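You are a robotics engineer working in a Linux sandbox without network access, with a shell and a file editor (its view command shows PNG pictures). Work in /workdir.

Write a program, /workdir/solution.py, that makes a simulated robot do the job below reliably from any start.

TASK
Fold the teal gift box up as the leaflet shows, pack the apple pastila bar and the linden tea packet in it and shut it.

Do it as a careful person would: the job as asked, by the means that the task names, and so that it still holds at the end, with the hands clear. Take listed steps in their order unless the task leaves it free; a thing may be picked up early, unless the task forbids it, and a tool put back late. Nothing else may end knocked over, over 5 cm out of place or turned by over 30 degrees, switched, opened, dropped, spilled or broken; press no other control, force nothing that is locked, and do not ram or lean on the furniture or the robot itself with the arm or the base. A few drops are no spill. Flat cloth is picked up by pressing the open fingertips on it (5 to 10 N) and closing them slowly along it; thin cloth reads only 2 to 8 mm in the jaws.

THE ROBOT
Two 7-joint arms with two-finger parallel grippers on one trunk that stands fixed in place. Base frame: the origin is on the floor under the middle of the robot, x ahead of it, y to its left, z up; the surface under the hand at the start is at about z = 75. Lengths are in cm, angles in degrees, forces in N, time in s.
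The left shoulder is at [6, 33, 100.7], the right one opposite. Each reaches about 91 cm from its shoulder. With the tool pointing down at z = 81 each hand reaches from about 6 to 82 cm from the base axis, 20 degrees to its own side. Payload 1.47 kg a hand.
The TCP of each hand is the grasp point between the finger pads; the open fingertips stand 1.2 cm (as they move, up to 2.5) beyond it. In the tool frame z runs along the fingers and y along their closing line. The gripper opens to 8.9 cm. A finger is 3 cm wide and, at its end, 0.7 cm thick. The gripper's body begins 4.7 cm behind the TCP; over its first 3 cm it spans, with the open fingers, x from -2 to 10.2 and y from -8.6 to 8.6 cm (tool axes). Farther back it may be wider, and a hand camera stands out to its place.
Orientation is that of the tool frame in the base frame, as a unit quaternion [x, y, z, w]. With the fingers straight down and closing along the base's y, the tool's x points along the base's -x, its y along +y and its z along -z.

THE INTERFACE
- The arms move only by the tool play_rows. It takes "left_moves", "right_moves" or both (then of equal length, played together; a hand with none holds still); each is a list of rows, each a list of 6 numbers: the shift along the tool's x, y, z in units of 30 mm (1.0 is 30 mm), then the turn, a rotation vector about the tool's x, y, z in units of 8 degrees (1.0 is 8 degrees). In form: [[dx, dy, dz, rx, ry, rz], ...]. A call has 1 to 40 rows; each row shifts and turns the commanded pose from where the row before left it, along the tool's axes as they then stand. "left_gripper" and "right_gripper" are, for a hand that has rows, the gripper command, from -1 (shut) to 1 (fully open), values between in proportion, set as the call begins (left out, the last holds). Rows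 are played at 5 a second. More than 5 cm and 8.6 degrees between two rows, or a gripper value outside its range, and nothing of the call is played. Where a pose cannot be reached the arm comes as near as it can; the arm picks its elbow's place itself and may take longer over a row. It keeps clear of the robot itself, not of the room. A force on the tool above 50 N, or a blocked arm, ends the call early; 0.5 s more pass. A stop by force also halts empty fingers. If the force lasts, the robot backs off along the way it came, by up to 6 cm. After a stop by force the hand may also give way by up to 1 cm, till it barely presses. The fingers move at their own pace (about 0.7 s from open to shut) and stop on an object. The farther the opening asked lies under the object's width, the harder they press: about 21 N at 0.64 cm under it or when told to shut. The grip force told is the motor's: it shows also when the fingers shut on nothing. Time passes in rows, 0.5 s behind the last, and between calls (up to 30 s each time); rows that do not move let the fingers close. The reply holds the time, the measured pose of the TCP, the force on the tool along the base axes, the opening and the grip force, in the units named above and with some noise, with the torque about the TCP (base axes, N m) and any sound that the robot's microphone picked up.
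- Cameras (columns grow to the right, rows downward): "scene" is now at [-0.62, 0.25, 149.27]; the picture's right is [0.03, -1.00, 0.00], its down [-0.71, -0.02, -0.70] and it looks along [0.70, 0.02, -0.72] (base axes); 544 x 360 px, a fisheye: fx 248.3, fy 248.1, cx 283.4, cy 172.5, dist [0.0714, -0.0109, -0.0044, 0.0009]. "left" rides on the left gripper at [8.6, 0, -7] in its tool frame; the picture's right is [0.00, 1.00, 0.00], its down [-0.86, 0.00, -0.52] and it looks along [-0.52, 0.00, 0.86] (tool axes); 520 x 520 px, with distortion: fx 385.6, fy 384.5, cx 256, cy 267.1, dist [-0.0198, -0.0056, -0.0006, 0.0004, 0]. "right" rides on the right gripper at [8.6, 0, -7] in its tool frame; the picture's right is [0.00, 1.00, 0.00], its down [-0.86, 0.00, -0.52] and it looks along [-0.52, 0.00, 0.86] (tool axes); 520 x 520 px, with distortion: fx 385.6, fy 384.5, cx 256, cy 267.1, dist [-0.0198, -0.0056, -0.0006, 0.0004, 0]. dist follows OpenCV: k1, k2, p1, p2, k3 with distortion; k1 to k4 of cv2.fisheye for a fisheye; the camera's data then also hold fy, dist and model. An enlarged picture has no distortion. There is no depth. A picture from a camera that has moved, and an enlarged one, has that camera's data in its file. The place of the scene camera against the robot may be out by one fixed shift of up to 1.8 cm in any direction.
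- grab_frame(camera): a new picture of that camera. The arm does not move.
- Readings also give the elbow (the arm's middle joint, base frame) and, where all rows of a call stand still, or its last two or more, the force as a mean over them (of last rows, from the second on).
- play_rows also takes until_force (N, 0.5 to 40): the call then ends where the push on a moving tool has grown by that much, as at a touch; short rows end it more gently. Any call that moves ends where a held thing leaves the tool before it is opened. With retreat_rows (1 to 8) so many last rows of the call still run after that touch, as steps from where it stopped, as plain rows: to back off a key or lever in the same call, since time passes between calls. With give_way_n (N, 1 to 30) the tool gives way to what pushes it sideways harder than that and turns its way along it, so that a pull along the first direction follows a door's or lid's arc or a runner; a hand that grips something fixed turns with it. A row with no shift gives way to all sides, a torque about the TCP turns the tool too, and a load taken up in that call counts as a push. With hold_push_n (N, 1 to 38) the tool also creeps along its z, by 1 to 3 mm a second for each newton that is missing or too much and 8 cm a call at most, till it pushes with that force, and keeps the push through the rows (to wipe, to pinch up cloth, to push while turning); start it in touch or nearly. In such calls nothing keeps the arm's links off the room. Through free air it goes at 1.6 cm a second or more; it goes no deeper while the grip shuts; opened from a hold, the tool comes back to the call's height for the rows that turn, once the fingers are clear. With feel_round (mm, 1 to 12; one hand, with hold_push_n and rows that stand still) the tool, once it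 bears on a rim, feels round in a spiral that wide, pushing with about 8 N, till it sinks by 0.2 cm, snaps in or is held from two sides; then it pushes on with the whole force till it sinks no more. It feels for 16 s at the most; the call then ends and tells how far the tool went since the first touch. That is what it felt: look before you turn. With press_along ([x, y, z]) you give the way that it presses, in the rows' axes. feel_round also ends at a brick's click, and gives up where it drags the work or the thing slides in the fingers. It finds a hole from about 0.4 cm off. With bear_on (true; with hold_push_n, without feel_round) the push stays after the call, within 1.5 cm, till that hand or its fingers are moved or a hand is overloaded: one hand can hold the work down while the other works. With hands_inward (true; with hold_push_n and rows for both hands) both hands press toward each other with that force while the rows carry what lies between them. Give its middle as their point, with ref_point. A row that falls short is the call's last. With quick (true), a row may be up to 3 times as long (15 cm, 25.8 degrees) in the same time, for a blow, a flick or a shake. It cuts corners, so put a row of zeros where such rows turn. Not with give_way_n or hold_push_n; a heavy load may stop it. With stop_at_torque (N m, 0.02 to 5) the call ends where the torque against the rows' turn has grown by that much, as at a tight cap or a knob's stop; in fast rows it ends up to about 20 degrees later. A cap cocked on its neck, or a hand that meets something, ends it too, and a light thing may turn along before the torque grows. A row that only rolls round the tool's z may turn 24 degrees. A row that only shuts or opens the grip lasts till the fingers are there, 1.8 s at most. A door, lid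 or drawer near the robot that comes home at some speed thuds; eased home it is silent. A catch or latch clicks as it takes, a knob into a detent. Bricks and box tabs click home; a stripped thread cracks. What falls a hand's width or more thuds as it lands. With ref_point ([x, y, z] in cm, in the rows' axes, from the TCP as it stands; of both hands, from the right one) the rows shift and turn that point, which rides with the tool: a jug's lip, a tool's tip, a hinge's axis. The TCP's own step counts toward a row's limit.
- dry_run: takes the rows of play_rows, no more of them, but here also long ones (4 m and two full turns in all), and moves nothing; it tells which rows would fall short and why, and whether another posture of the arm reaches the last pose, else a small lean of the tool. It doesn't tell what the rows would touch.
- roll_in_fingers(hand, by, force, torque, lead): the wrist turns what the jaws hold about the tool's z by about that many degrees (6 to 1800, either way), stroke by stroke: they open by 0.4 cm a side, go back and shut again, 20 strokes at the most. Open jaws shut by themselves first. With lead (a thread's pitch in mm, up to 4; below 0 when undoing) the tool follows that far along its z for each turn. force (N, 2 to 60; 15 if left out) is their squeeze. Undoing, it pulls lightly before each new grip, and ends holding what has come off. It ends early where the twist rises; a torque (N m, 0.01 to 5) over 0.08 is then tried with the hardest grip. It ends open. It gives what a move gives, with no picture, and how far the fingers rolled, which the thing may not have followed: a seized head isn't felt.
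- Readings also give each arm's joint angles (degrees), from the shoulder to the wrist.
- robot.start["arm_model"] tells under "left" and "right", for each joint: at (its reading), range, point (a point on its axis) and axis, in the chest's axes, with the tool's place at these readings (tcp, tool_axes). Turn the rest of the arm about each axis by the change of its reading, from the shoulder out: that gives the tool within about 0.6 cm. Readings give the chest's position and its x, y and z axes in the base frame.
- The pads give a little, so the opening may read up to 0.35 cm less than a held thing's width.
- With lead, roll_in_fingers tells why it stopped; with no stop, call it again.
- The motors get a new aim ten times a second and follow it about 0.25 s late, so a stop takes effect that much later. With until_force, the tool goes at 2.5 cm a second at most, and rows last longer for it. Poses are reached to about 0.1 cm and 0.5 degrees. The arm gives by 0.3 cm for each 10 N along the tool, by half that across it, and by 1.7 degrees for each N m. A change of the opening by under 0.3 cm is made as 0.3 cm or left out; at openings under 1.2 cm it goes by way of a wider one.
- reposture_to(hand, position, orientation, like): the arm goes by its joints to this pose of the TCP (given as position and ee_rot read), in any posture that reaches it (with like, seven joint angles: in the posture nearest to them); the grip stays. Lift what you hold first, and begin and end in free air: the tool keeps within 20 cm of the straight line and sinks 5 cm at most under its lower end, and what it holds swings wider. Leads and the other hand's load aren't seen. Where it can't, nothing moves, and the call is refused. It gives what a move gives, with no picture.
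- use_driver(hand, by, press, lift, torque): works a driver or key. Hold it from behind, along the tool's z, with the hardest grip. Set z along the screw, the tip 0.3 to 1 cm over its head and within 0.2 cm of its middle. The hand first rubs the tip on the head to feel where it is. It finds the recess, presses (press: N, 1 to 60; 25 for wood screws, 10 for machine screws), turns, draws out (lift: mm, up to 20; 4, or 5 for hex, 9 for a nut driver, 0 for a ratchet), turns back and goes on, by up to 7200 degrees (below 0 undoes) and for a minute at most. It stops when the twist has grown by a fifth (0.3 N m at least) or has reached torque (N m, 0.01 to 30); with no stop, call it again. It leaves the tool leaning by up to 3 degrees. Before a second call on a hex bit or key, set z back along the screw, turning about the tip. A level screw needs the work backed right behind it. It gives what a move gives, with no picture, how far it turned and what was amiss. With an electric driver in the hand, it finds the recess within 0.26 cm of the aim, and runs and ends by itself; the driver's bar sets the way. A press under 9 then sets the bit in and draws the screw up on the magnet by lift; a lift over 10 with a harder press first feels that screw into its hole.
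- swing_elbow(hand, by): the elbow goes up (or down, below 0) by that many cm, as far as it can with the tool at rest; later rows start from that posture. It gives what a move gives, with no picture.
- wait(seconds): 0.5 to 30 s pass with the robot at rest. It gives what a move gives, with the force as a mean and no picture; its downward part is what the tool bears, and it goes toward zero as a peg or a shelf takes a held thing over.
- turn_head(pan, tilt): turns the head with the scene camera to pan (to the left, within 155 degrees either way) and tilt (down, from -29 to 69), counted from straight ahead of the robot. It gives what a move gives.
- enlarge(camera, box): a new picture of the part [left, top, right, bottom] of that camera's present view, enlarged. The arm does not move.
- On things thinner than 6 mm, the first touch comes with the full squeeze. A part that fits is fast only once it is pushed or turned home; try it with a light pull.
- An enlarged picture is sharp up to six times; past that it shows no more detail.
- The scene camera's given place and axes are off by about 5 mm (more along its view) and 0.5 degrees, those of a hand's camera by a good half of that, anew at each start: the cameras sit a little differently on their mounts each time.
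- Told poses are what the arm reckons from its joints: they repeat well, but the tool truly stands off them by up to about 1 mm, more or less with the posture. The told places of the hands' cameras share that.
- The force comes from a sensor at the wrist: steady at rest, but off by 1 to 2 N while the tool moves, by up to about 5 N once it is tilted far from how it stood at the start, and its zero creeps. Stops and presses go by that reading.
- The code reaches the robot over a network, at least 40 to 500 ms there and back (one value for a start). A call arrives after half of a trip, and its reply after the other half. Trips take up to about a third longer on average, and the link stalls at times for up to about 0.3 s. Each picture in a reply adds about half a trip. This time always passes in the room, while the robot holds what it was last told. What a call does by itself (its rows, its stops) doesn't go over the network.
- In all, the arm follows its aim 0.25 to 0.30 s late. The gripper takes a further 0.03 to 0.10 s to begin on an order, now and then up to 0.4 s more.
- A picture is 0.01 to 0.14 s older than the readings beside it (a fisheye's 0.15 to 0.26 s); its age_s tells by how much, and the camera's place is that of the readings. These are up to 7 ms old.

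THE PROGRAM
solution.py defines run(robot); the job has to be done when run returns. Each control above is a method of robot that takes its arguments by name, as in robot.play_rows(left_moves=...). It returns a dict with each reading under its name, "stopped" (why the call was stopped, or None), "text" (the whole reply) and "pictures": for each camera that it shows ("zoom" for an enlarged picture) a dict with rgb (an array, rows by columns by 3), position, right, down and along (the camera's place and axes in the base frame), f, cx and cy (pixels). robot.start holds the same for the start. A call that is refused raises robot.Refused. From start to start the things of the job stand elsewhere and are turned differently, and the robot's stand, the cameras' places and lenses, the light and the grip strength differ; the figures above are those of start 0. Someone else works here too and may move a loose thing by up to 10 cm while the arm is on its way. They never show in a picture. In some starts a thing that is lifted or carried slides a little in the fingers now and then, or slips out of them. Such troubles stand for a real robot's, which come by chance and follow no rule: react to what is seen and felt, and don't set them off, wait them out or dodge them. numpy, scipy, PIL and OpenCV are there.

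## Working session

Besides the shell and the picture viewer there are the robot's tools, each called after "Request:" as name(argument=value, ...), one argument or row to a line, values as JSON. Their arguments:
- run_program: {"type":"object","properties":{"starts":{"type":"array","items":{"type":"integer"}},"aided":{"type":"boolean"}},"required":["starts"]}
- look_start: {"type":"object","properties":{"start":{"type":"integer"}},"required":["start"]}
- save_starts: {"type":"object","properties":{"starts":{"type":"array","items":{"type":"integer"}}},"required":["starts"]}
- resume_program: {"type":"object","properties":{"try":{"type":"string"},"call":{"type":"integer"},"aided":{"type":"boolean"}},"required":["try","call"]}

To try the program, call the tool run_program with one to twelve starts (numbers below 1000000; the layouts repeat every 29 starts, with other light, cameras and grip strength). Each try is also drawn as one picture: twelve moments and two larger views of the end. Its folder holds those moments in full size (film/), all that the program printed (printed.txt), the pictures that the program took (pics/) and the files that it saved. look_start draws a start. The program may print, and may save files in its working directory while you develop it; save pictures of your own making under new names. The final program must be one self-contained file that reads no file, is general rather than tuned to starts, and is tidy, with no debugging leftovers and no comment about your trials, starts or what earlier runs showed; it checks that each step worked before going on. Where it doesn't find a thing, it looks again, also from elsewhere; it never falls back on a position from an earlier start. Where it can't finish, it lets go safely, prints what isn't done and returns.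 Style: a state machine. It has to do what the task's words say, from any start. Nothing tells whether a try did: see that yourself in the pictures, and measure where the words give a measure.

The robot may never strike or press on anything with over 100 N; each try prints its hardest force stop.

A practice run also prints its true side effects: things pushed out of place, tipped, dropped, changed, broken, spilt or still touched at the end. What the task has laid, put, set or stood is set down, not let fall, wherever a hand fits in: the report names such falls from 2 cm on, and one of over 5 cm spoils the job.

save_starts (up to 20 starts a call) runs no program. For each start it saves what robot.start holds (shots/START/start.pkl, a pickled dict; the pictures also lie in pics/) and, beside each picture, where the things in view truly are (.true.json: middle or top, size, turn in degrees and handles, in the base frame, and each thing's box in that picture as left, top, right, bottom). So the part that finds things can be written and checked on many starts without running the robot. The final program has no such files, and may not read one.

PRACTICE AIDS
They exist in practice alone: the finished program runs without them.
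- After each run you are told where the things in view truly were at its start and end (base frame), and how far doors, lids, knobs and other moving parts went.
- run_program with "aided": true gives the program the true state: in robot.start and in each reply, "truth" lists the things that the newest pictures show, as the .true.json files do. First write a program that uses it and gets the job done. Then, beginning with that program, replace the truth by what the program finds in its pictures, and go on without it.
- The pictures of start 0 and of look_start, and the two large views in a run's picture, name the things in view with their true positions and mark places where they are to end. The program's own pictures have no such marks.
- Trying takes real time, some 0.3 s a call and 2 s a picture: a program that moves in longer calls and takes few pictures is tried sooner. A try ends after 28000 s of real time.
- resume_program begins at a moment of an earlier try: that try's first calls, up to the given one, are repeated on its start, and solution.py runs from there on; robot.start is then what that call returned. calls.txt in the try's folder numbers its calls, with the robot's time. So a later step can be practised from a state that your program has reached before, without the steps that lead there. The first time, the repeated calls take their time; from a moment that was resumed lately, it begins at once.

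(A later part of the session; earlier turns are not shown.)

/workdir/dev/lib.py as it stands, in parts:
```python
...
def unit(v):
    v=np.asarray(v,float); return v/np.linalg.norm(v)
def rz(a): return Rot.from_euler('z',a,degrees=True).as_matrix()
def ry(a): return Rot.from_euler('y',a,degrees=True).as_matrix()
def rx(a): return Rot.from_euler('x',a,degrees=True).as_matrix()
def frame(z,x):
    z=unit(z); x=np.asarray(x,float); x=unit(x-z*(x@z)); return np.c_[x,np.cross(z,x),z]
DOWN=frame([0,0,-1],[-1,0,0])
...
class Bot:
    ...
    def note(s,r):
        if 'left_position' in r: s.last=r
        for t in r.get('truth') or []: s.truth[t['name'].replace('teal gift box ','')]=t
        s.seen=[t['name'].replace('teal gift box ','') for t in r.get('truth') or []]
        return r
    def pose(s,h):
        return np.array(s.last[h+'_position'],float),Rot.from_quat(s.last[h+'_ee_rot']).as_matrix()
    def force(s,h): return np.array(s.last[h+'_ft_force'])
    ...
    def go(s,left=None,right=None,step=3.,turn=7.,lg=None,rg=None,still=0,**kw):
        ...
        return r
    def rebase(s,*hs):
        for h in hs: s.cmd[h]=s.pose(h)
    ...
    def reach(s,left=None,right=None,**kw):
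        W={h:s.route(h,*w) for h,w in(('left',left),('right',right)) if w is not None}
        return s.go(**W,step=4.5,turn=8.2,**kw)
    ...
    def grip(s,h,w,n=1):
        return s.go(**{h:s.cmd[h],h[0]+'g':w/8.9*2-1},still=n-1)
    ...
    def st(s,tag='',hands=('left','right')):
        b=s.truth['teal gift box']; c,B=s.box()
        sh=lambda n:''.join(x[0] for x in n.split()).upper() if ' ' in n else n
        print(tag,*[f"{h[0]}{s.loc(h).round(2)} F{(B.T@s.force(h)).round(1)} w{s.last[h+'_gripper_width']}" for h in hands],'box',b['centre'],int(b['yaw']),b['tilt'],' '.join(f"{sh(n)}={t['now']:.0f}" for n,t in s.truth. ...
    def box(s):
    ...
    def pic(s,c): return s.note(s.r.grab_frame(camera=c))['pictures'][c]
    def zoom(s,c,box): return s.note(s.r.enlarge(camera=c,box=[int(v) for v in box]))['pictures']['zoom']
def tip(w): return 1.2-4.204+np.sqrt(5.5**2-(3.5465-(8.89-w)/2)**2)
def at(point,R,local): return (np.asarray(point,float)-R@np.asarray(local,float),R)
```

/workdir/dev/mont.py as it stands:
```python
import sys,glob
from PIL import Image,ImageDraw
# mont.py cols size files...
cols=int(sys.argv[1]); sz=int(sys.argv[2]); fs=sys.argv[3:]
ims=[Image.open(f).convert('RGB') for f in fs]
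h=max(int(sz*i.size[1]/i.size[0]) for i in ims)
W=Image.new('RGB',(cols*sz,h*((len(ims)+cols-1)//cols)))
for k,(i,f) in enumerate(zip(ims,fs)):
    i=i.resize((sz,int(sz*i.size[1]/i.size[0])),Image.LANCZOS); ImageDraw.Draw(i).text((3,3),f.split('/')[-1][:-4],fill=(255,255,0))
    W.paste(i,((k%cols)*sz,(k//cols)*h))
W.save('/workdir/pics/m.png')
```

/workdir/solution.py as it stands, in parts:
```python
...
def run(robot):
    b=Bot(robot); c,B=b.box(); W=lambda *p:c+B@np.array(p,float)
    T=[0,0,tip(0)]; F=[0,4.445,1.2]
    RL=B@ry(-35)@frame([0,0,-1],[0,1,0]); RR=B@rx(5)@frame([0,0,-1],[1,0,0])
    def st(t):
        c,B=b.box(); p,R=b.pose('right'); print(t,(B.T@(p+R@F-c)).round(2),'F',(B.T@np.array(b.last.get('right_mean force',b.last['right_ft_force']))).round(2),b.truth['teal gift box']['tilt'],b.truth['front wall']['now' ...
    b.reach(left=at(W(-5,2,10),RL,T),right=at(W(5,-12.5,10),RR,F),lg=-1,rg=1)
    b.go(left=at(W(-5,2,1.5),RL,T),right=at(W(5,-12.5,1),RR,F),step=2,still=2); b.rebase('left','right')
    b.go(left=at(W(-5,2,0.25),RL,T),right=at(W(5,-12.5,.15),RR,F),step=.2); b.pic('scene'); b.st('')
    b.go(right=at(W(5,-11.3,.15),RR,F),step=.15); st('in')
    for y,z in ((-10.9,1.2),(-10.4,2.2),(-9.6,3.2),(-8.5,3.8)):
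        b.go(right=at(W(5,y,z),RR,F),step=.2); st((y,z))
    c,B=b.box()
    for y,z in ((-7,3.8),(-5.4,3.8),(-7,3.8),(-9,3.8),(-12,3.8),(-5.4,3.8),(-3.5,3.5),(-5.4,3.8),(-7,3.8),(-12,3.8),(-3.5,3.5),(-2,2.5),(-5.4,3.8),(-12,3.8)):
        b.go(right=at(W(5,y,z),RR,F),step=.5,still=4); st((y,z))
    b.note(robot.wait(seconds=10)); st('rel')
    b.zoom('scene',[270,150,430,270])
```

Request:
run_program(
  starts=[5],
  aided=true,
)

```text
start 5: the program ran to its end; ended at 74 s after 25 calls; force stops 0; side effects: gift is still touched; picture: runs/012_start5/film.png
truly, at the start (base frame, cm): teal gift box middle [49.0, -1.4, 75.1], turned -69.0 degrees; apple pastila bar middle [53.2, 32.0, 75.9], turned -88.0 degrees; teal gift box inside top [49.4, -1.3, 75.3], turned -69.0 degrees; linden tea packet middle [51.8, -35.9, 75.9], turned 99.0 degrees; teal gift box right front ear middle [45.1, -14.6, 75.1], turned to -0.0 degrees (shut 90.0, open 0.0); teal gift box right inner wall middle [55.9, -19.0, 75.1], turned to 0.0 degrees (shut 90.0, open 0.0); teal gift box right wall top middle [54.7, -15.8, 75.1], turned to 0.0 degrees (shut 90.0, open 0.0); teal gift box right outer wall middle [53.4, -12.6, 75.1], turned to -0.0 degrees (shut 90.0, open 0.0); teal gift box left inner wall middle [42.1, 16.2, 75.1], turned to 0.0 degrees (shut 90.0, open 0.0); teal gift box left wall top middle [43.3, 13.0, 75.1], turned to 0.0 degrees (shut 90.0, open 0.0); teal gift box left outer wall middle [44.6, 9.8, 75.1], turned to -0.0 degrees (shut 90.0, open 0.0); teal gift box front wall middle [41.1, -4.5, 75.1], turned to 0.0 degrees (shut 90.0, open 0.0); teal gift box left back ear middle [52.9, 11.8, 75.1], turned to 0.0 degrees (shut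 90.0, open 0.0); teal gift box left front ear middle [37.2, 5.7, 75.1], turned to -0.0 degrees (shut 90.0, open 0.0); teal gift box right back ear middle [60.8, -8.4, 75.1], turned to 0.0 degrees (shut 90.0, open 0.0); teal gift box left lid wing middle [61.1, 14.1, 75.1], turned to 0.0 degrees (shut 90.0, open 0.0)
truly, at the end (base frame, cm): teal gift box middle [49.0, -1.4, 75.1], turned -69.0 degrees; apple pastila bar middle [53.2, 32.0, 75.9], turned -88.0 degrees; teal gift box inside top [49.4, -1.3, 75.3], turned -69.0 degrees; linden tea packet middle [51.8, -35.9, 75.9], turned 99.0 degrees; teal gift box left outer wall middle [44.6, 9.7, 75.1], turned to 0.0 degrees (shut 90.0, open 0.0); teal gift box front wall middle [41.1, -4.5, 75.1], turned to -0.0 degrees (shut 90.0, open 0.0); teal gift box right front ear middle [45.2, -14.6, 75.2], turned to -0.0 degrees (shut 90.0, open 0.0); teal gift box left back ear middle [52.9, 11.8, 75.1], turned to 0.0 degrees (shut 90.0, open 0.0); teal gift box back wall middle [57.0, 1.7, 75.1], turned to 0.0 degrees (shut 90.0, open 0.0); teal gift box left wall top middle [43.4, 13.0, 75.1], turned to -0.0 degrees (shut 90.0, open 0.0); teal gift box left front ear middle [37.2, 5.6, 75.1], turned to 0.0 degrees (shut 90.0, open 0.0); teal gift box right outer wall middle [53.4, -12.6, 75.1], turned to -0.0 degrees (shut 90.0, open 0.0); teal gift box left inner wall middle [42.1, 16.2, 75.1], turned to -0.0 degrees (shut 90.0, open 0.0); teal gift box right wall top middle [54.7, -15.8, 75.1], turned to 0.0 degrees (shut 90.0, open 0.0); teal gift box left lid wing middle [61.2, 14.1, 75.1], turned to 0.0 degrees (shut 90.0, open 0.0); teal gift box lid middle [64.8, 4.8, 75.1], turned to -0.0 degrees (shut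 90.0, open 0.0)
truly, parts that move: teal gift box right front ear turns from 90 (shut) to 0 (open) degrees: -0 at the start, -0 to -0 on the way, -0 at the end; teal gift box right inner wall turns from 90 (shut) to 0 (open) degrees: 0 at the start, 0 to 0 on the way, 0 at the end; teal gift box right wall top turns from 90 (shut) to 0 (open) degrees: 0 at the start, 0 to 0 on the way, 0 at the end; teal gift box right outer wall turns from 90 (shut) to 0 (open) degrees: -0 at the start, -0 to -0 on the way, -0 at the end; teal gift box left inner wall turns from 90 (shut) to 0 (open) degrees: 0 at the start, 0 to 0 on the way, -0 at the end; teal gift box left wall top turns from 90 (shut) to 0 (open) degrees: 0 at the start, 0 to 0 on the way, -0 at the end; teal gift box left outer wall turns from 90 (shut) to 0 (open) degrees: -0 at the start, -0 to -0 on the way, 0 at the end; teal gift box front wall turns from 90 (shut) to 0 (open) degrees: 0 at the start, 0 to 0 on the way, -0 at the end
 l[-4.95  2.05  0.54] F[-1.3 -0.8  5.7] w0.0 r[ 5.05 -8.04  0.53] F[-0.2 -0.1  0. ] w8.89 box [49.0, -1.4, 75.1] -69 0 
in [  4.99 -11.3    0.34] F [-0.53 -2.16  3.7 ] 0 -0.0 0.0
(-10.9, 1.2) [  5.04 -10.8    1.28] F [-0.07 -0.19 -0.1 ] 0 -0.0 0.0
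(-10.4, 2.2) [  5.01 -10.33   2.24] F [-0.17 -0.15  0.  ] 0 -0.0 0.0
(-9.6, 3.2) [ 5.03 -9.55  3.26] F [-0.13 -0.06  0.2 ] 0 -0.0 0.0
(-8.5, 3.8) [ 5.04 -8.49  3.83] F [0.  0.  0.2] 0 -0.0 0.0
(-7, 3.8) [ 5.03 -7.03  3.84] F [-0.16 -0.11  0.18] 0 -0.0 0.0
(-5.4, 3.8) [ 4.98 -5.39  3.87] F [-0.11 -0.17  0.13] 0 -0.0 0.0
(-7, 3.8) [ 4.98 -7.04  3.85] F [-0.21 -0.11  0.18] 0 -0.0 0.0
(-9, 3.8) [ 5.04 -9.02  3.87] F [-0.21 -0.13  0.16] 0 -0.0 0.0
(-12, 3.8) [  4.98 -12.05   3.79] F [-0.12 -0.16  0.2 ] 0 -0.0 0.0
(-5.4, 3.8) [ 4.99 -5.46  3.79] F [-0.2 -0.1  0.2] 0 -0.0 0.0
(-3.5, 3.5) [ 5.01 -3.52  3.53] F [-0.21 -0.14  0.17] 0 -0.0 0.0
(-5.4, 3.8) [ 5.05 -5.42  3.82] F [-0.19 -0.13  0.3 ] 0 -0.0 0.0
(-7, 3.8) [ 5.04 -7.03  3.83] F [-0.23 -0.22  0.2 ] 0 -0.0 0.0
(-12, 3.8) [  5.   -12.02   3.79] F [-0.15 -0.14  0.13] 0 -0.0 0.0
(-3.5, 3.5) [ 4.98 -3.51  3.45] F [-0.13 -0.1   0.18] 0 -0.0 0.0
(-2, 2.5) [ 5.02 -2.02  2.45] F [-0.27 -0.1   0.23] 0 -0.0 0.0
(-5.4, 3.8) [ 5.01 -5.45  3.72] F [-0.16 -0.16  0.26] 0 -0.0 0.0
(-12, 3.8) [  4.97 -12.04   3.71] F [-0.21 -0.21  0.27] 0 -0.0 0.0
rel [  4.96 -12.04   3.71] F [-0.19 -0.17  0.24] 0 -0.0 0.0
```

```bash
cd /workdir; python3 - <<'E'
s=open('dev/lib.py').read()
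s=s.replace("    def rebase(s","""    def press(s,h,f,d=(0,0,-1),n=12):
        d=unit(d)
        for i in range(n):
            have=-s.force(h)@d
            if abs(have-f)<max(.7,.2*f): break
            p,R=s.cmd[h]; s.go(**{h:(p+d*np.clip((f-have)*.03+(.05 if have<.7 else 0),-.25,.25),R)},still=1)
    def rebase(s""")
open('dev/lib.py','w').write(s)
s=open('solution.py').read()
s=s.replace("b.pic('scene'); b.st('')","b.press('left',9); b.press('right',2); b.pic('scene'); b.st('')\n    z0=(b.cmd['right'][0]+RR@F)[2]-75; print(z0)").replace("W(5,-11.3,.15)","W(5,-11.3,z0)")
s=s.replace("st((y,z))\n    c,B","st((y,z))\n    if b.truth['front wall']['now']<10: return\n    c,B")
open('solution.py','w').write(s)
E
```

```text
(no output)
```

Request:
run_program(
  starts=[5],
  aided=true,
)

```text
start 5: the program ran to its end; ended at 26 s after 12 calls; force stops 0; side effects: gift is still touched; picture: runs/013_start5/film.png
truly, at the start (base frame, cm): teal gift box middle [49.0, -1.4, 75.1], turned -69.0 degrees; apple pastila bar middle [53.2, 32.0, 75.9], turned -88.0 degrees; teal gift box inside top [49.4, -1.3, 75.3], turned -69.0 degrees; linden tea packet middle [51.8, -35.9, 75.9], turned 99.0 degrees; teal gift box right front ear middle [45.1, -14.6, 75.1], turned to -0.0 degrees (shut 90.0, open 0.0); teal gift box right inner wall middle [55.9, -19.0, 75.1], turned to 0.0 degrees (shut 90.0, open 0.0); teal gift box right wall top middle [54.7, -15.8, 75.1], turned to 0.0 degrees (shut 90.0, open 0.0); teal gift box right outer wall middle [53.4, -12.6, 75.1], turned to -0.0 degrees (shut 90.0, open 0.0); teal gift box left inner wall middle [42.1, 16.2, 75.1], turned to 0.0 degrees (shut 90.0, open 0.0); teal gift box left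 wall top middle [43.3, 13.0, 75.1], turned to 0.0 degrees (shut 90.0, open 0.0); teal gift box left outer wall middle [44.6, 9.8, 75.1], turned to -0.0 degrees (shut 90.0, open 0.0); teal gift box front wall middle [41.1, -4.5, 75.1], turned to 0.0 degrees (shut 90.0, open 0.0); teal gift box left back ear middle [52.9, 11.8, 75.1], turned to 0.0 degrees (shut 90.0, open 0.0); teal gift box left front ear middle [37.2, 5.7, 75.1], turned to -0.0 degrees (shut 90.0, open 0.0); teal gift box right back ear middle [60.8, -8.4, 75.1], turned to 0.0 degrees (shut 90.0, open 0.0); teal gift box left lid wing middle [61.1, 14.1, 75.1], turned to 0.0 degrees (shut 90.0, open 0.0)
truly, at the end (base frame, cm): teal gift box middle [49.3, -1.3, 75.1], turned -68.0 degrees; apple pastila bar middle [53.2, 32.0, 75.9], turned -88.0 degrees; teal gift box inside top [49.6, -1.2, 75.3], turned -68.0 degrees; linden tea packet middle [51.8, -35.9, 75.9], turned 99.0 degrees; teal gift box left outer wall middle [44.7, 9.8, 75.1], turned to 0.0 degrees (shut 90.0, open 0.0); teal gift box front wall middle [41.4, -4.6, 75.2], turned to 1.0 degrees (shut 90.0, open 0.0); teal gift box left back ear middle [52.9, 11.9, 75.2], turned to 0.0 degrees (shut 90.0, open 0.0); teal gift box right front ear middle [45.6, -14.6, 75.2], turned to 0.0 degrees (shut 90.0, open 0.0); teal gift box back wall middle [57.2, 1.9, 75.1], turned to -0.0 degrees (shut 90.0, open 0.0); teal gift box left wall top middle [43.4, 13.0, 75.1], turned to -0.0 degrees (shut 90.0, open 0.0); teal gift box right outer wall middle [53.8, -12.5, 75.1], turned to -0.0 degrees (shut 90.0, open 0.0); teal gift box left front ear middle [37.4, 5.5, 75.2], turned to 0.0 degrees (shut 90.0, open 0.0); teal gift box right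 wall top middle [55.1, -15.7, 75.2], turned to 0.0 degrees (shut 90.0, open 0.0); teal gift box left inner wall middle [42.1, 16.2, 75.1], turned to -0.0 degrees (shut 90.0, open 0.0); teal gift box right back ear middle [61.2, -8.2, 75.2], turned to 0.0 degrees (shut 90.0, open 0.0); teal gift box left lid wing middle [61.2, 14.3, 75.2], turned to 0.0 degrees (shut 90.0, open 0.0)
truly, parts that move: teal gift box right front ear turns from 90 (shut) to 0 (open) degrees: -0 at the start, -0 to -0 on the way, 0 at the end; teal gift box right inner wall turns from 90 (shut) to 0 (open) degrees: 0 at the start, 0 to 0 on the way, -0 at the end; teal gift box right wall top turns from 90 (shut) to 0 (open) degrees: 0 at the start, 0 to 0 on the way, 0 at the end; teal gift box right outer wall turns from 90 (shut) to 0 (open) degrees: -0 at the start, -0 to -0 on the way, -0 at the end; teal gift box left inner wall turns from 90 (shut) to 0 (open) degrees: 0 at the start, 0 to 0 on the way, -0 at the end; teal gift box left wall top turns from 90 (shut) to 0 (open) degrees: 0 at the start, 0 to 0 on the way, -0 at the end; teal gift box left outer wall turns from 90 (shut) to 0 (open) degrees: -0 at the start, -0 to -0 on the way, 0 at the end; teal gift box front wall turns from 90 (shut) to 0 (open) degrees: 0 at the start, 0 to 1 on the way, 1 at the end
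 l[-4.97  1.99  0.51] F[-0.9 -1.5  8. ] w0.0 r[ 4.95 -8.1   0.47] F[0.1 0.4 1.9] w8.89 box [49.0, -1.4, 75.1] -69 0 
0.04600000000000648
in [  4.92 -11.63   0.1 ] F [ 0.1  -3.81  2.9 ] 0 0.0 0.0
(-10.9, 1.2) [  4.68 -11.3    1.23] F [-0.08 -0.19  0.  ] 0 1.0 0.0
(-10.4, 2.2) [  4.73 -10.79   2.22] F [-0.13 -0.05  0.1 ] 0 1.0 0.0
(-9.6, 3.2) [ 4.79 -9.93  3.17] F [-0.04 -0.09  0.1 ] 0 1.0 0.0
(-8.5, 3.8) [ 4.78 -8.87  3.74] F [-0.19 -0.46  0.2 ] 0 1.0 0.0
```

```bash
cd /workdir; cat > solution.py <<'E'
import sys,os
sys.path.insert(0,'/workdir/dev')
from lib import *
def run(robot):
    b=Bot(robot); c,B=b.box(); W=lambda *p:c+B@np.array(p,float)
    I=lambda w:[0,-w/2,tip(w)]; O=lambda w:[0,w/2,tip(w)]
    RR=lambda a:B@rx(-a)@frame([0,0,-1],[1,0,0])
    def st(t):
        c,B=b.box(); p,R=b.pose('right'); w=b.last['right_gripper_width']
        print(t,'I',(B.T@(p+R@I(w)-c))[1:].round(2),'O',(B.T@(p+R@O(w)-c))[1:].round(2),w,b.last['right_grasp_force'],'F',(B.T@np.array(b.last.get('right_mean force',b.last['right_ft_force']))).round(1),b.last['right_moment'],b.truth['teal gift box']['tilt'],b.truth['front wall']['now'])
    G=lambda w:w/8.89*2-1
    w=8.6
    b.reach(left=([35,40,105],DOWN),right=at(W(4,-3.5,10),RR(-1.5),I(w)),rg=G(w))
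    b.go(right=at(W(4,-3.5,1.2),RR(-1.5),I(w)),step=2,still=2); b.rebase('right')
    b.go(right=at(W(4,-3.5,.2),RR(-1.5),I(w)),step=.3); b.press('right',10); b.pic('scene'); st('down')
    z0=(b.cmd['right'][0]+RR(-1.5)@I(w))[2]-75; print(z0)
    for w in (8.3,8.0,7.7):
        b.go(right=at(W(4,-3.5,z0),RR(-1.5),I(w)),rg=G(w),still=1); st(w)
    for a in (2,5,10,15):
        b.go(right=at(W(4,-3.5,z0),RR(a),I(w)),turn=2,still=2); st(a)
    for a,w in ((20,7.4),(30,7.1),(35,6.8)):
        b.go(right=at(W(4,-3.5,z0),RR(a),I(w)),rg=G(w),turn=2,still=2); st((a,w))
    b.zoom('scene',[270,150,430,270])
    b.go(right=at(W(4,-3.5,z0),RR(a),I(8.89)),rg=1,still=3); st('open')
    b.note(robot.wait(seconds=5)); st('rel')
E
```

```text
(no output)
```

Request:
run_program(
  starts=[5],
  aided=true,
)

```text
start 5: the program ran to its end; ended at 37 s after 19 calls; force stops 0; side effects: gift is still touched; picture: runs/014_start5/film.png
truly, at the start (base frame, cm): teal gift box middle [49.0, -1.4, 75.1], turned -69.0 degrees; apple pastila bar middle [53.2, 32.0, 75.9], turned -88.0 degrees; teal gift box inside top [49.4, -1.3, 75.3], turned -69.0 degrees; linden tea packet middle [51.8, -35.9, 75.9], turned 99.0 degrees; teal gift box right front ear middle [45.1, -14.6, 75.1], turned to -0.0 degrees (shut 90.0, open 0.0); teal gift box right inner wall middle [55.9, -19.0, 75.1], turned to 0.0 degrees (shut 90.0, open 0.0); teal gift box right wall top middle [54.7, -15.8, 75.1], turned to 0.0 degrees (shut 90.0, open 0.0); teal gift box right outer wall middle [53.4, -12.6, 75.1], turned to -0.0 degrees (shut 90.0, open 0.0); teal gift box left inner wall middle [42.1, 16.2, 75.1], turned to 0.0 degrees (shut 90.0, open 0.0); teal gift box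 left wall top middle [43.3, 13.0, 75.1], turned to 0.0 degrees (shut 90.0, open 0.0); teal gift box left outer wall middle [44.6, 9.8, 75.1], turned to -0.0 degrees (shut 90.0, open 0.0); teal gift box front wall middle [41.1, -4.5, 75.1], turned to 0.0 degrees (shut 90.0, open 0.0); teal gift box left back ear middle [52.9, 11.8, 75.1], turned to 0.0 degrees (shut 90.0, open 0.0); teal gift box left front ear middle [37.2, 5.7, 75.1], turned to -0.0 degrees (shut 90.0, open 0.0); teal gift box right back ear middle [60.8, -8.4, 75.1], turned to 0.0 degrees (shut 90.0, open 0.0); teal gift box left lid wing middle [61.1, 14.1, 75.1], turned to 0.0 degrees (shut 90.0, open 0.0)
truly, at the end (base frame, cm): teal gift box middle [49.2, -1.3, 75.1], turned -69.0 degrees; apple pastila bar middle [53.2, 32.0, 75.9], turned -88.0 degrees; teal gift box inside top [49.6, -1.1, 75.3], turned -69.0 degrees; linden tea packet middle [51.8, -35.9, 75.9], turned 99.0 degrees; teal gift box front wall middle [41.3, -4.4, 75.2], turned to 0.8 degrees (shut 90.0, open 0.0); teal gift box right front ear middle [45.3, -14.5, 75.2], turned to 0.0 degrees (shut 90.0, open 0.0); teal gift box right outer wall middle [53.6, -12.5, 75.1], turned to -0.0 degrees (shut 90.0, open 0.0); teal gift box right wall top middle [54.8, -15.7, 75.1], turned to 0.0 degrees (shut 90.0, open 0.0); teal gift box left front ear middle [37.5, 5.8, 75.2], turned to 0.0 degrees (shut 90.0, open 0.0); teal gift box back wall middle [57.2, 1.8, 75.1], turned to -0.0 degrees (shut 90.0, open 0.0); teal gift box right inner wall middle [56.1, -18.9, 75.2], turned to 0.0 degrees (shut 90.0, open 0.0); teal gift box right back ear middle [61.0, -8.4, 75.2], turned to 0.0 degrees (shut 90.0, open 0.0); teal gift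 box left outer wall middle [44.9, 9.9, 75.2], turned to 0.0 degrees (shut 90.0, open 0.0); teal gift box left wall top middle [43.7, 13.1, 75.2], turned to 0.0 degrees (shut 90.0, open 0.0); teal gift box left back ear middle [53.2, 11.9, 75.2], turned to 0.0 degrees (shut 90.0, open 0.0); teal gift box left inner wall middle [42.4, 16.3, 75.2], turned to -0.0 degrees (shut 90.0, open 0.0)
truly, parts that move: teal gift box right front ear turns from 90 (shut) to 0 (open) degrees: -0 at the start, -0 to -0 on the way, 0 at the end; teal gift box right inner wall turns from 90 (shut) to 0 (open) degrees: 0 at the start, 0 to 0 on the way, 0 at the end; teal gift box right wall top turns from 90 (shut) to 0 (open) degrees: 0 at the start, 0 to 0 on the way, 0 at the end; teal gift box right outer wall turns from 90 (shut) to 0 (open) degrees: -0 at the start, -0 to -0 on the way, -0 at the end; teal gift box left inner wall turns from 90 (shut) to 0 (open) degrees: 0 at the start, 0 to 0 on the way, -0 at the end; teal gift box left wall top turns from 90 (shut) to 0 (open) degrees: 0 at the start, 0 to 0 on the way, 0 at the end; teal gift box left outer wall turns from 90 (shut) to 0 (open) degrees: -0 at the start, -0 to -0 on the way, 0 at the end; teal gift box front wall turns from 90 (shut) to 0 (open) degrees: 0 at the start, 0 to 3.2 on the way, 0.8 at the end
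down I [-3.27  0.29] O [-12.05   0.06] 8.78 3.3 F [ 0.7 -1.5  8.3] [-0.11, 0.14, -0.01] 0 0.0
-0.12099999999999511
8.3 I [-3.29  0.29] O [-11.76   0.06] 8.47 4.6 F [ 0.6 -2.7  8. ] [-0.08, 0.04, -0.04] 0 0.0
8.0 I [-3.53  0.35] O [-11.65   0.08] 8.13 4.9 F [ 0.7 -2.6  8.6] [-0.05, -0.01, 0.0] 0 0.0
7.7 I [-3.75  0.3 ] O [-11.65   0.06] 7.9 5.4 F [-0.5 -3.9  8.5] [-0.03, -0.09, -0.04] 0 -0.0
2 I [-3.82  0.31] O [-11.65   0.46] 7.83 4.8 F [-0.9 -1.8  6.5] [0.03, -0.32, -0.06] 0 3.2
  ! right err [0.25 0.15 0.39] ['stopped in row 4 (right hand): the held thing left the tool; the commanded pose is now the measured one']
5 I [-3.74  0.33] O [-11.4    0.87] 7.68 0.1 F [-0.6  0.8  5.1] [-0.04, -0.09, -0.02] 0 0.8
10 I [-3.62  0.3 ] O [-11.32   1.53] 7.79 2.3 F [-0.6  1.8  5.8] [0.06, -0.28, 0.01] 0 0.8
15 I [-3.59  0.25] O [-11.15   2.17] 7.79 2.8 F [-0.   2.1  5.5] [0.07, -0.24, 0.0] 0 0.8
(20, 7.4) I [-3.4   0.05] O [-10.47   2.6 ] 7.52 1.5 F [-0.2  1.2  3.8] [0.02, -0.14, 0.0] 0 0.8
(30, 7.1) I [-3.4  -0.09] O [-9.62  3.5 ] 7.18 0.1 F [-0.4 -0.4  2.4] [-0.05, -0.06, 0.03] 0 0.8
(35, 6.8) I [-3.41 -0.09] O [-9.05  3.86] 6.88 0.1 F [ 0.2 -1.   2.7] [-0.06, -0.06, 0.03] 0 0.8
open I [-3.53  0.03] O [-10.91   5.13] 8.97 0.1 F [-0.4  0.5  3.5] [0.01, -0.17, 0.02] 0 0.8
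rel I [-3.53  0.03] O [-10.91   5.13] 8.97 0.1 F [-0.5  0.6  3.7] [0.0, -0.16, 0.03] 0 0.8
```

```bash
cd /workdir; cat > solution.py <<'E'
import sys,os
sys.path.insert(0,'/workdir/dev')
from lib import *
def run(robot):
    b=Bot(robot); c,B=b.box(); W=lambda *p:c+B@np.array(p,float)
    T=[0,0,tip(0)]; F=[0,4.445,1.2]
    RL=B@rx(-15)@frame([0,0,-1],[-1,0,0]); RR=lambda a:B@rx(a)@frame([0,0,-1],[1,0,0])
    def st(t):
        c,B=b.box(); p,R=b.pose('right'); print(t,(B.T@(p+R@F-c))[1:].round(2),'F',(B.T@np.array(b.last.get('right_mean force',b.last['right_ft_force'])))[1:].round(2),b.truth['teal gift box']['tilt'],b.truth['front wall']['now'])
    b.reach(left=at(W(3,10,10),RL,T),right=at(W(3,-12.5,10),RR(8),F),lg=-1,rg=1)
    b.go(left=at(W(3,10,1),RL,T),right=at(W(3,-12.5,1),RR(8),F),step=2,still=2); b.rebase('left','right')
    b.go(left=at(W(3,10,0.2),RL,T),right=at(W(3,-12.5,.1),RR(8),F),step=.2); b.press('right',2); b.pic('scene'); st('')
    z0=(b.cmd['right'][0]+RR(8)@F)[2]-75
    b.go(right=at(W(3,-11.3,z0),RR(8),F),step=.15); st('in')
    b.go(right=at(W(3,-10.7,1.),RR(15),F),step=.15); st('up')
    b.go(right=at(W(3,-10.2,1.5),RR(35),F),step=.3,turn=2); st('up')
    b.go(right=at(W(3,-9.4,1.2),RR(50),F),step=.3,turn=2); st('up')
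    b.go(right=at(W(3,-8,1.2),RR(50),F),step=.3,turn=2); st('under')
    b.zoom('scene',[270,150,430,270])
    if b.truth['teal gift box']['tilt']<2: return
    c,B=b.box(); RL=B@ry(-30)@frame([0,0,-1],[0,1,0])
    b.go(left=at(W(3,10,8),b.cmd['left'][1],T)); b.reach(left=at(W(-4,2,5),RL,T)); b.go(left=at(W(-4,2,.4),RL,T),step=.4); b.press('left',10); b.pic('scene');st('held')
    c,B=b.box(); p,R=b.pose('right'); f0=B.T@(p+R@F-c)
    def arc(a):
        t=np.radians(a); return at(W(4,-5.4-3.5*np.cos(t)-.15*np.sin(t),.15+3.5*np.sin(t)-.15*np.cos(t)),RR(max(50-a*.6,5)),F)
    a0=25
    for a in (30,45,60,45,30,20,60,90,75,60,45,90,120,105,90,75,60,120,140,120,100,80,60):
        b.go(right=[arc(x) for x in np.linspace(a0,a,5)[1:]],step=.5,still=4); a0=a; st(a)
    b.note(robot.wait(seconds=10)); st('rel')
    b.zoom('scene',[270,150,430,270])
E
```

```text
(no output)
```

Request:
run_program(
  starts=[5],
  aided=true,
)

```text
start 5: the program ran to its end; ended at 33 s after 18 calls; force stops 0; side effects: gift back is still touched; picture: runs/015_start5/film.png
truly, at the start (base frame, cm): teal gift box middle [49.0, -1.4, 75.1], turned -69.0 degrees; apple pastila bar middle [53.2, 32.0, 75.9], turned -88.0 degrees; teal gift box inside top [49.4, -1.3, 75.3], turned -69.0 degrees; linden tea packet middle [51.8, -35.9, 75.9], turned 99.0 degrees; teal gift box right front ear middle [45.1, -14.6, 75.1], turned to -0.0 degrees (shut 90.0, open 0.0); teal gift box right inner wall middle [55.9, -19.0, 75.1], turned to 0.0 degrees (shut 90.0, open 0.0); teal gift box right wall top middle [54.7, -15.8, 75.1], turned to 0.0 degrees (shut 90.0, open 0.0); teal gift box right outer wall middle [53.4, -12.6, 75.1], turned to -0.0 degrees (shut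 90.0, open 0.0); teal gift box left inner wall middle [42.1, 16.2, 75.1], turned to 0.0 degrees (shut 90.0, open 0.0); teal gift box left wall top middle [43.3, 13.0, 75.1], turned to 0.0 degrees (shut 90.0, open 0.0); teal gift box left outer wall middle [44.6, 9.8, 75.1], turned to -0.0 degrees (shut 90.0, open 0.0); teal gift box front wall middle [41.1, -4.5, 75.1], turned to 0.0 degrees (shut 90.0, open 0.0); teal gift box left back ear middle [52.9, 11.8, 75.1], turned to 0.0 degrees (shut 90.0, open 0.0); teal gift box left front ear middle [37.2, 5.7, 75.1], turned to -0.0 degrees (shut 90.0, open 0.0); teal gift box right back ear middle [60.8, -8.4, 75.1], turned to 0.0 degrees (shut 90.0, open 0.0); teal gift box left lid wing middle [61.1, 14.1, 75.1], turned to 0.0 degrees (shut 90.0, open 0.0)
truly, at the end (base frame, cm): teal gift box middle [50.9, -0.6, 75.2], turned -68.0 degrees; apple pastila bar middle [53.2, 32.0, 75.9], turned -88.0 degrees; teal gift box inside top [51.3, -0.4, 75.3], turned -68.0 degrees; teal gift box back wall middle [58.9, 2.6, 75.1], turned to -0.0 degrees (shut 90.0, open 0.0); teal gift box front wall middle [43.0, -3.8, 75.2], turned to 1.2 degrees (shut 90.0, open 0.0); teal gift box right back ear middle [62.8, -7.5, 75.2], turned to 0.0 degrees (shut 90.0, open 0.0); teal gift box lid middle [66.7, 5.7, 75.2], turned to 0.1 degrees (shut 90.0, open 0.0); teal gift box right front ear middle [47.2, -13.8, 75.2], turned to 0.0 degrees (shut 90.0, open 0.0); teal gift box right lid wing middle [70.4, -3.6, 75.2], turned to 0.0 degrees (shut 90.0, open 0.0); teal gift box right outer wall middle [55.4, -11.7, 75.2], turned to 0.0 degrees (shut 90.0, open 0.0); teal gift box left back ear middle [54.7, 12.6, 75.2], turned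 to 0.0 degrees (shut 90.0, open 0.0); teal gift box left front ear middle [39.1, 6.4, 75.2], turned to 0.0 degrees (shut 90.0, open 0.0); teal gift box right wall top middle [56.7, -15.0, 75.2], turned to -0.0 degrees (shut 90.0, open 0.0); teal gift box left lid wing middle [63.0, 15.0, 75.2], turned to 0.0 degrees (shut 90.0, open 0.0); teal gift box tuck flap middle [74.1, 8.7, 75.2], turned to -0.0 degrees (shut 90.0, open 0.0); teal gift box left outer wall middle [46.5, 10.6, 75.2], turned to 0.0 degrees (shut 90.0, open 0.0)
truly, parts that move: teal gift box right front ear turns from 90 (shut) to 0 (open) degrees: -0 at the start, -0 to -0 on the way, 0 at the end; teal gift box right inner wall turns from 90 (shut) to 0 (open) degrees: 0 at the start, 0 to 0 on the way, 0 at the end; teal gift box right wall top turns from 90 (shut) to 0 (open) degrees: 0 at the start, 0 to 0 on the way, -0 at the end; teal gift box right outer wall turns from 90 (shut) to 0 (open) degrees: -0 at the start, -0 to -0 on the way, 0 at the end; teal gift box left inner wall turns from 90 (shut) to 0 (open) degrees: 0 at the start, 0 to 0 on the way, 0 at the end; teal gift box left wall top turns from 90 (shut) to 0 (open) degrees: 0 at the start, 0 to 0 on the way, 0 at the end; teal gift box left outer wall turns from 90 (shut) to 0 (open) degrees: -0 at the start, -0 to -0 on the way, 0 at the end; teal gift box front wall turns from 90 (shut) to 0 (open) degrees: 0 at the start, 0 to 1.3 on the way, 1.2 at the end
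 [-12.49   0.11] F [-0.13  2.5 ] 0 -0.0
in [-11.64   0.11] F [-3.88  2.7 ] 0 -0.0
up [-11.57   0.94] F [-3.38  0.  ] 2 0.6
up [-11.51   1.52] F [-2.75 -0.2 ] 4 1.2
up [-11.51   1.27] F [-3.38  0.  ] 3 1.3
under [-10.11   1.23] F [-0.19  0.1 ] 0 1.2
```

```bash
cd /workdir; cat > solution.py <<'E'
import sys,os
sys.path.insert(0,'/workdir/dev')
from lib import *
def run(robot):
    b=Bot(robot); c,B=b.box(); W=lambda *p:c+B@np.array(p,float)
    T=[0,0,tip(0)]; F=[0,4.445,1.2]; O=[0,0,1.2]
    RL=frame([0,0,-1],[0,1,0])
    b.reach(left=at(W(-2,2,10),B@RL,O),right=([40,-35,100],rz(90)@DOWN),lg=1,rg=1)
    b.go(left=at(W(-2,2,1),B@RL,O),step=2,still=2); b.rebase('left')
    b.go(left=at(W(-2,2,.2),B@RL,O),step=.3); b.press('left',8); b.pic('scene'); b.st('',['left'])
    z0=b.cmd['left'][0][2]-1.2-75
    c,B=np.array([38.5,-1,75]),rz(-90)
    b.go(left=at(W(-2,2,z0),B@RL,O),step=.7,turn=2); b.st('dragged',['left'])
    c,B=b.box()
    b.go(left=at(W(-2,2,5),B@RL,O),lg=-1)
    RL=B@ry(-30)@frame([0,0,-1],[0,1,0])
    b.reach(left=at(W(-5,2,5),RL,T)); b.go(left=at(W(-5,2,.4),RL,T),step=.4); b.press('left',12)
    RR=lambda a:B@rx(a)@frame([0,0,-1],[1,0,0])
    def st(t):
        c,B=b.box(); p,R=b.pose('right'); f=B.T@np.array(b.last.get('right_mean force',b.last['right_ft_force'])); print(t,(B.T@(p+R@F-c))[1:].round(1),f[1:].round(2),b.truth['teal gift box']['tilt'],b.truth['front wall']['now'])
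    b.reach(right=at(W(4,-15,8),RR(35),F)); b.go(right=[at(W(4,-14,-2),RR(35),F),at(W(4,-10.5,-2),RR(35),F)],step=1.5,still=4); b.pic('scene'); st('below')
    def arc(a):
        t=np.radians(a); r=5.2; return at(W(4,-5.4-r*np.cos(t)-.15*np.sin(t),.15+r*np.sin(t)-.15*np.cos(t)),RR(35) if a<30 else RR(35),F)
    a0=-20
    for a in (-5,5,15,30,20,10,0,30,45,60,45,30,15):
        b.go(right=[arc(x) for x in np.linspace(a0,a,5)[1:]],step=.5,still=4); a0=a; st(a)
    b.zoom('scene',[270,150,430,270])
E
```

```text
(no output)
```

Request:
run_program(
  starts=[5],
  aided=true,
)

```text
start 5: the program ran to its end; ended at 64 s after 29 calls; force stops 2, the hardest at 58 N; side effects: gift is still touched; picture: runs/016_start5/film.png
truly, at the start (base frame, cm): teal gift box middle [49.0, -1.4, 75.1], turned -69.0 degrees; apple pastila bar middle [53.2, 32.0, 75.9], turned -88.0 degrees; teal gift box inside top [49.4, -1.3, 75.3], turned -69.0 degrees; linden tea packet middle [51.8, -35.9, 75.9], turned 99.0 degrees; teal gift box right front ear middle [45.1, -14.6, 75.1], turned to -0.0 degrees (shut 90.0, open 0.0); teal gift box right inner wall middle [55.9, -19.0, 75.1], turned to 0.0 degrees (shut 90.0, open 0.0); teal gift box right wall top middle [54.7, -15.8, 75.1], turned to 0.0 degrees (shut 90.0, open 0.0); teal gift box right outer wall middle [53.4, -12.6, 75.1], turned to -0.0 degrees (shut 90.0, open 0.0); teal gift box left inner wall middle [42.1, 16.2, 75.1], turned to 0.0 degrees (shut 90.0, open 0.0); teal gift box left wall top middle [43.3, 13.0, 75.1], turned to 0.0 degrees (shut 90.0, open 0.0); teal gift box left outer wall middle [44.6, 9.8, 75.1], turned to -0.0 degrees (shut 90.0, open 0.0); teal gift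 box front wall middle [41.1, -4.5, 75.1], turned to 0.0 degrees (shut 90.0, open 0.0); teal gift box left back ear middle [52.9, 11.8, 75.1], turned to 0.0 degrees (shut 90.0, open 0.0); teal gift box left front ear middle [37.2, 5.7, 75.1], turned to -0.0 degrees (shut 90.0, open 0.0); teal gift box right back ear middle [60.8, -8.4, 75.1], turned to 0.0 degrees (shut 90.0, open 0.0); teal gift box left lid wing middle [61.1, 14.1, 75.1], turned to 0.0 degrees (shut 90.0, open 0.0)
truly, at the end (base frame, cm): teal gift box middle [44.8, -1.6, 75.1], turned -70.0 degrees; apple pastila bar middle [53.2, 32.0, 75.9], turned -88.0 degrees; teal gift box inside top [45.2, -1.5, 75.3], turned -70.0 degrees; linden tea packet middle [51.8, -35.9, 75.9], turned 99.0 degrees; teal gift box front wall middle [36.8, -4.5, 75.1], turned to -0.0 degrees (shut 90.0, open 0.0); teal gift box left outer wall middle [40.8, 9.7, 75.2], turned to 0.0 degrees (shut 90.0, open 0.0); teal gift box right front ear middle [40.6, -14.7, 75.2], turned to 0.0 degrees (shut 90.0, open 0.0); teal gift box left back ear middle [49.1, 11.5, 75.2], turned to 0.0 degrees (shut 90.0, open 0.0); teal gift box left wall top middle [39.6, 13.0, 75.2], turned to -0.0 degrees (shut 90.0, open 0.0); teal gift box back wall middle [52.9, 1.3, 75.1], turned to -0.0 degrees (shut 90.0, open 0.0); teal gift box left front ear middle [33.2, 5.8, 75.2], turned to 0.0 degrees (shut 90.0, open 0.0); teal gift box right outer wall middle [48.9, -12.9, 75.2], turned to 0.0 degrees (shut 90.0, open 0.0); teal gift box left inner wall middle [38.4, 16.2, 75.2], turned to -0.0 degrees (shut 90.0, open 0.0); teal gift box right wall top middle [50.1, -16.2, 75.2], turned to -0.0 degrees (shut 90.0, open 0.0); teal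 gift box left lid wing middle [57.4, 13.6, 75.2], turned to 0.0 degrees (shut 90.0, open 0.0); teal gift box lid middle [60.8, 4.1, 75.1], turned to 0.0 degrees (shut 90.0, open 0.0)
truly, parts that move: teal gift box right front ear turns from 90 (shut) to 0 (open) degrees: -0 at the start, -0 to -0 on the way, 0 at the end; teal gift box right inner wall turns from 90 (shut) to 0 (open) degrees: 0 at the start, 0 to 0 on the way, 0 at the end; teal gift box right wall top turns from 90 (shut) to 0 (open) degrees: 0 at the start, 0 to 0 on the way, -0 at the end; teal gift box right outer wall turns from 90 (shut) to 0 (open) degrees: -0 at the start, -0 to -0 on the way, 0 at the end; teal gift box left inner wall turns from 90 (shut) to 0 (open) degrees: 0 at the start, 0 to 0 on the way, -0 at the end; teal gift box left wall top turns from 90 (shut) to 0 (open) degrees: 0 at the start, 0 to 0 on the way, -0 at the end; teal gift box left outer wall turns from 90 (shut) to 0 (open) degrees: -0 at the start, -0 to -0 on the way, 0 at the end; teal gift box front wall turns from 90 (shut) to 0 (open) degrees: 0 at the start, 0 to 0 on the way, -0 at the end
 l[-1.94  1.99  0.31] F[-1.6 -1.9  6.9] w8.93 box [49.1, -1.4, 75.1] -69 0 
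dragged l[-3.83 -2.43  0.33] F[-0.3  2.2  4.6] w8.93 box [44.2, -1.9, 75.1] -71 0 
  ! right err [-3.56 -1.08  1.63] ['stops so far: 1, the hardest at 50 N', 'stopped in row 8 (right hand): the force on the tool passed its limit at 50 N (the readings are from after the stop); the commanded pose is now the me']
below [-14.3  -0.3] [-1.2  3.4] 0 0.0
  ! right err [-3.32 -0.96 -0.32] ['stops so far: 2, the hardest at 58 N', 'stopped in row 6 (right hand): the force on the tool passed its limit at 58 N (the readings are from after the stop); the commanded pose is now the me']
-5 [-14.3  -0.5] [-1.54  4.6 ] 0 0.0
5 [-11.2   0.4] [0.43 1.35] 0 -0.0
15 [-11.2   1.3] [-0.27  0.13] 0 0.0
30 [-10.7   2.6] [-0.15  0.13] 0 -0.0
20 [-11.1   1.7] [-0.33  0.14] 0 0.0
10 [-11.3   0.9] [-0.09  0.22] 0 0.0
0 [-11.3   0.1] [-1.9   3.13] 0 -0.0
30 [-10.7   2.5] [-0.22  0.08] 0 -0.0
45 [-9.9  3.7] [-0.13  0.2 ] 0 -0.0
60 [-8.9  4.6] [-0.19  0.1 ] 0 -0.0
45 [-9.9  3.7] [-0.03  0.2 ] 0 -0.0
30 [-10.8   2.6] [-0.12  0.19] 0 -0.0
15 [-11.2   1.3] [-0.05  0.15] 0 -0.0
```

```bash
cd /workdir; python3 dev/mont.py 3 500 $(ls runs/014_start5/pics/*zoom.png) $(ls runs/015_start5/pics/*zoom.png) runs/014_start5/film/11*
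```

```text
(no output)
```

View /workdir/pics/m.png

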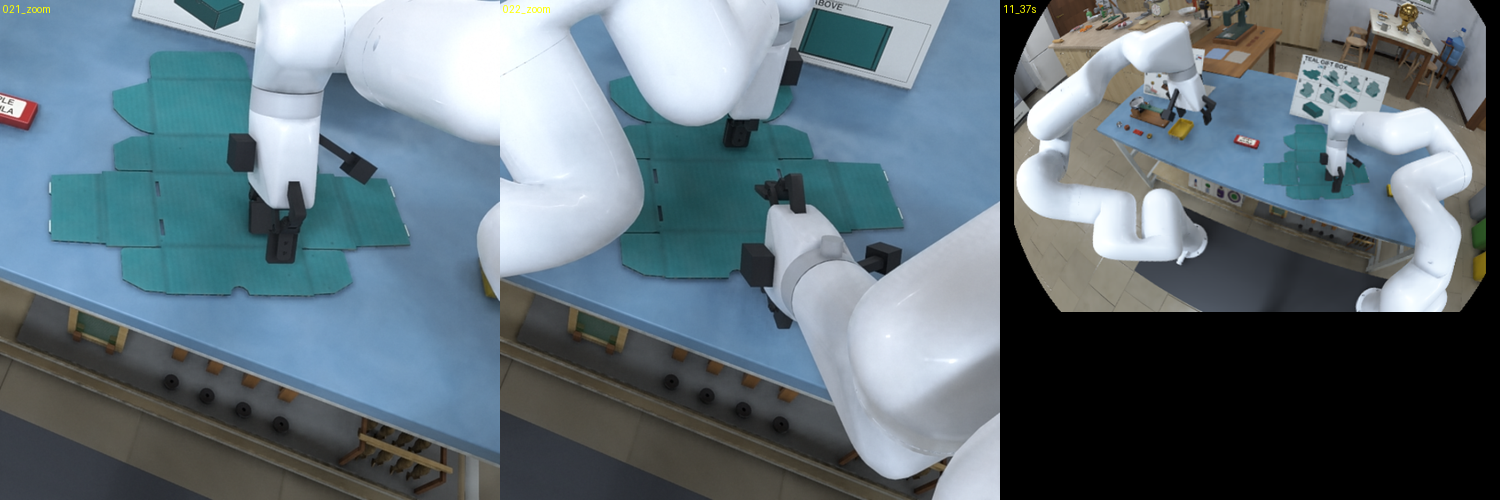

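```bash
cd /workdir
cat > solution.py <<'E'
import sys,os
sys.path.insert(0,'/workdir/dev')
from lib import *
def run(robot):
    b=Bot(robot); F=[0,4.445,1.2]
    P=np.array([40,-27,75.]); RR=lambda a:rz(-90)@rx(a)@frame([0,0,-1],[1,0,0])
    Rl=frame([0,-1,0],[0,0,-1])@ry(31.1)
    b.reach(right=at(P+[0,0,6],RR(0),F),left=(np.array([44,8,92])-Rl@np.array([8.6,0,-7]),Rl))
    b.go(left=(np.array([44,8,80])-Rl@np.array([8.6,0,-7]),Rl),still=2)
    for w in (0,4,8.9):
        b.grip('right',w,5); b.zoom('left',[156,127,356,327]); print(b.pose('right'),b.last['right_gripper_width'])
    b.go(right=at(P+[0,0,1.2],RR(30),F),still=2); b.rebase('right')
    for z in (.5,.3,.2,.1,0,-.2,-.4,-.6):
        b.go(right=at(P+[0,0,z],RR(30),F),step=.2,still=2); p,R=b.pose('right'); print(z,(p+R@F-P).round(2),b.force('right'),b.last['right_gripper_width'],b.last['right_grasp_force'])
        if z in(.5,0,-.6): b.zoom('left',[236,217,356,337])
E
```

```text
(no output)
```

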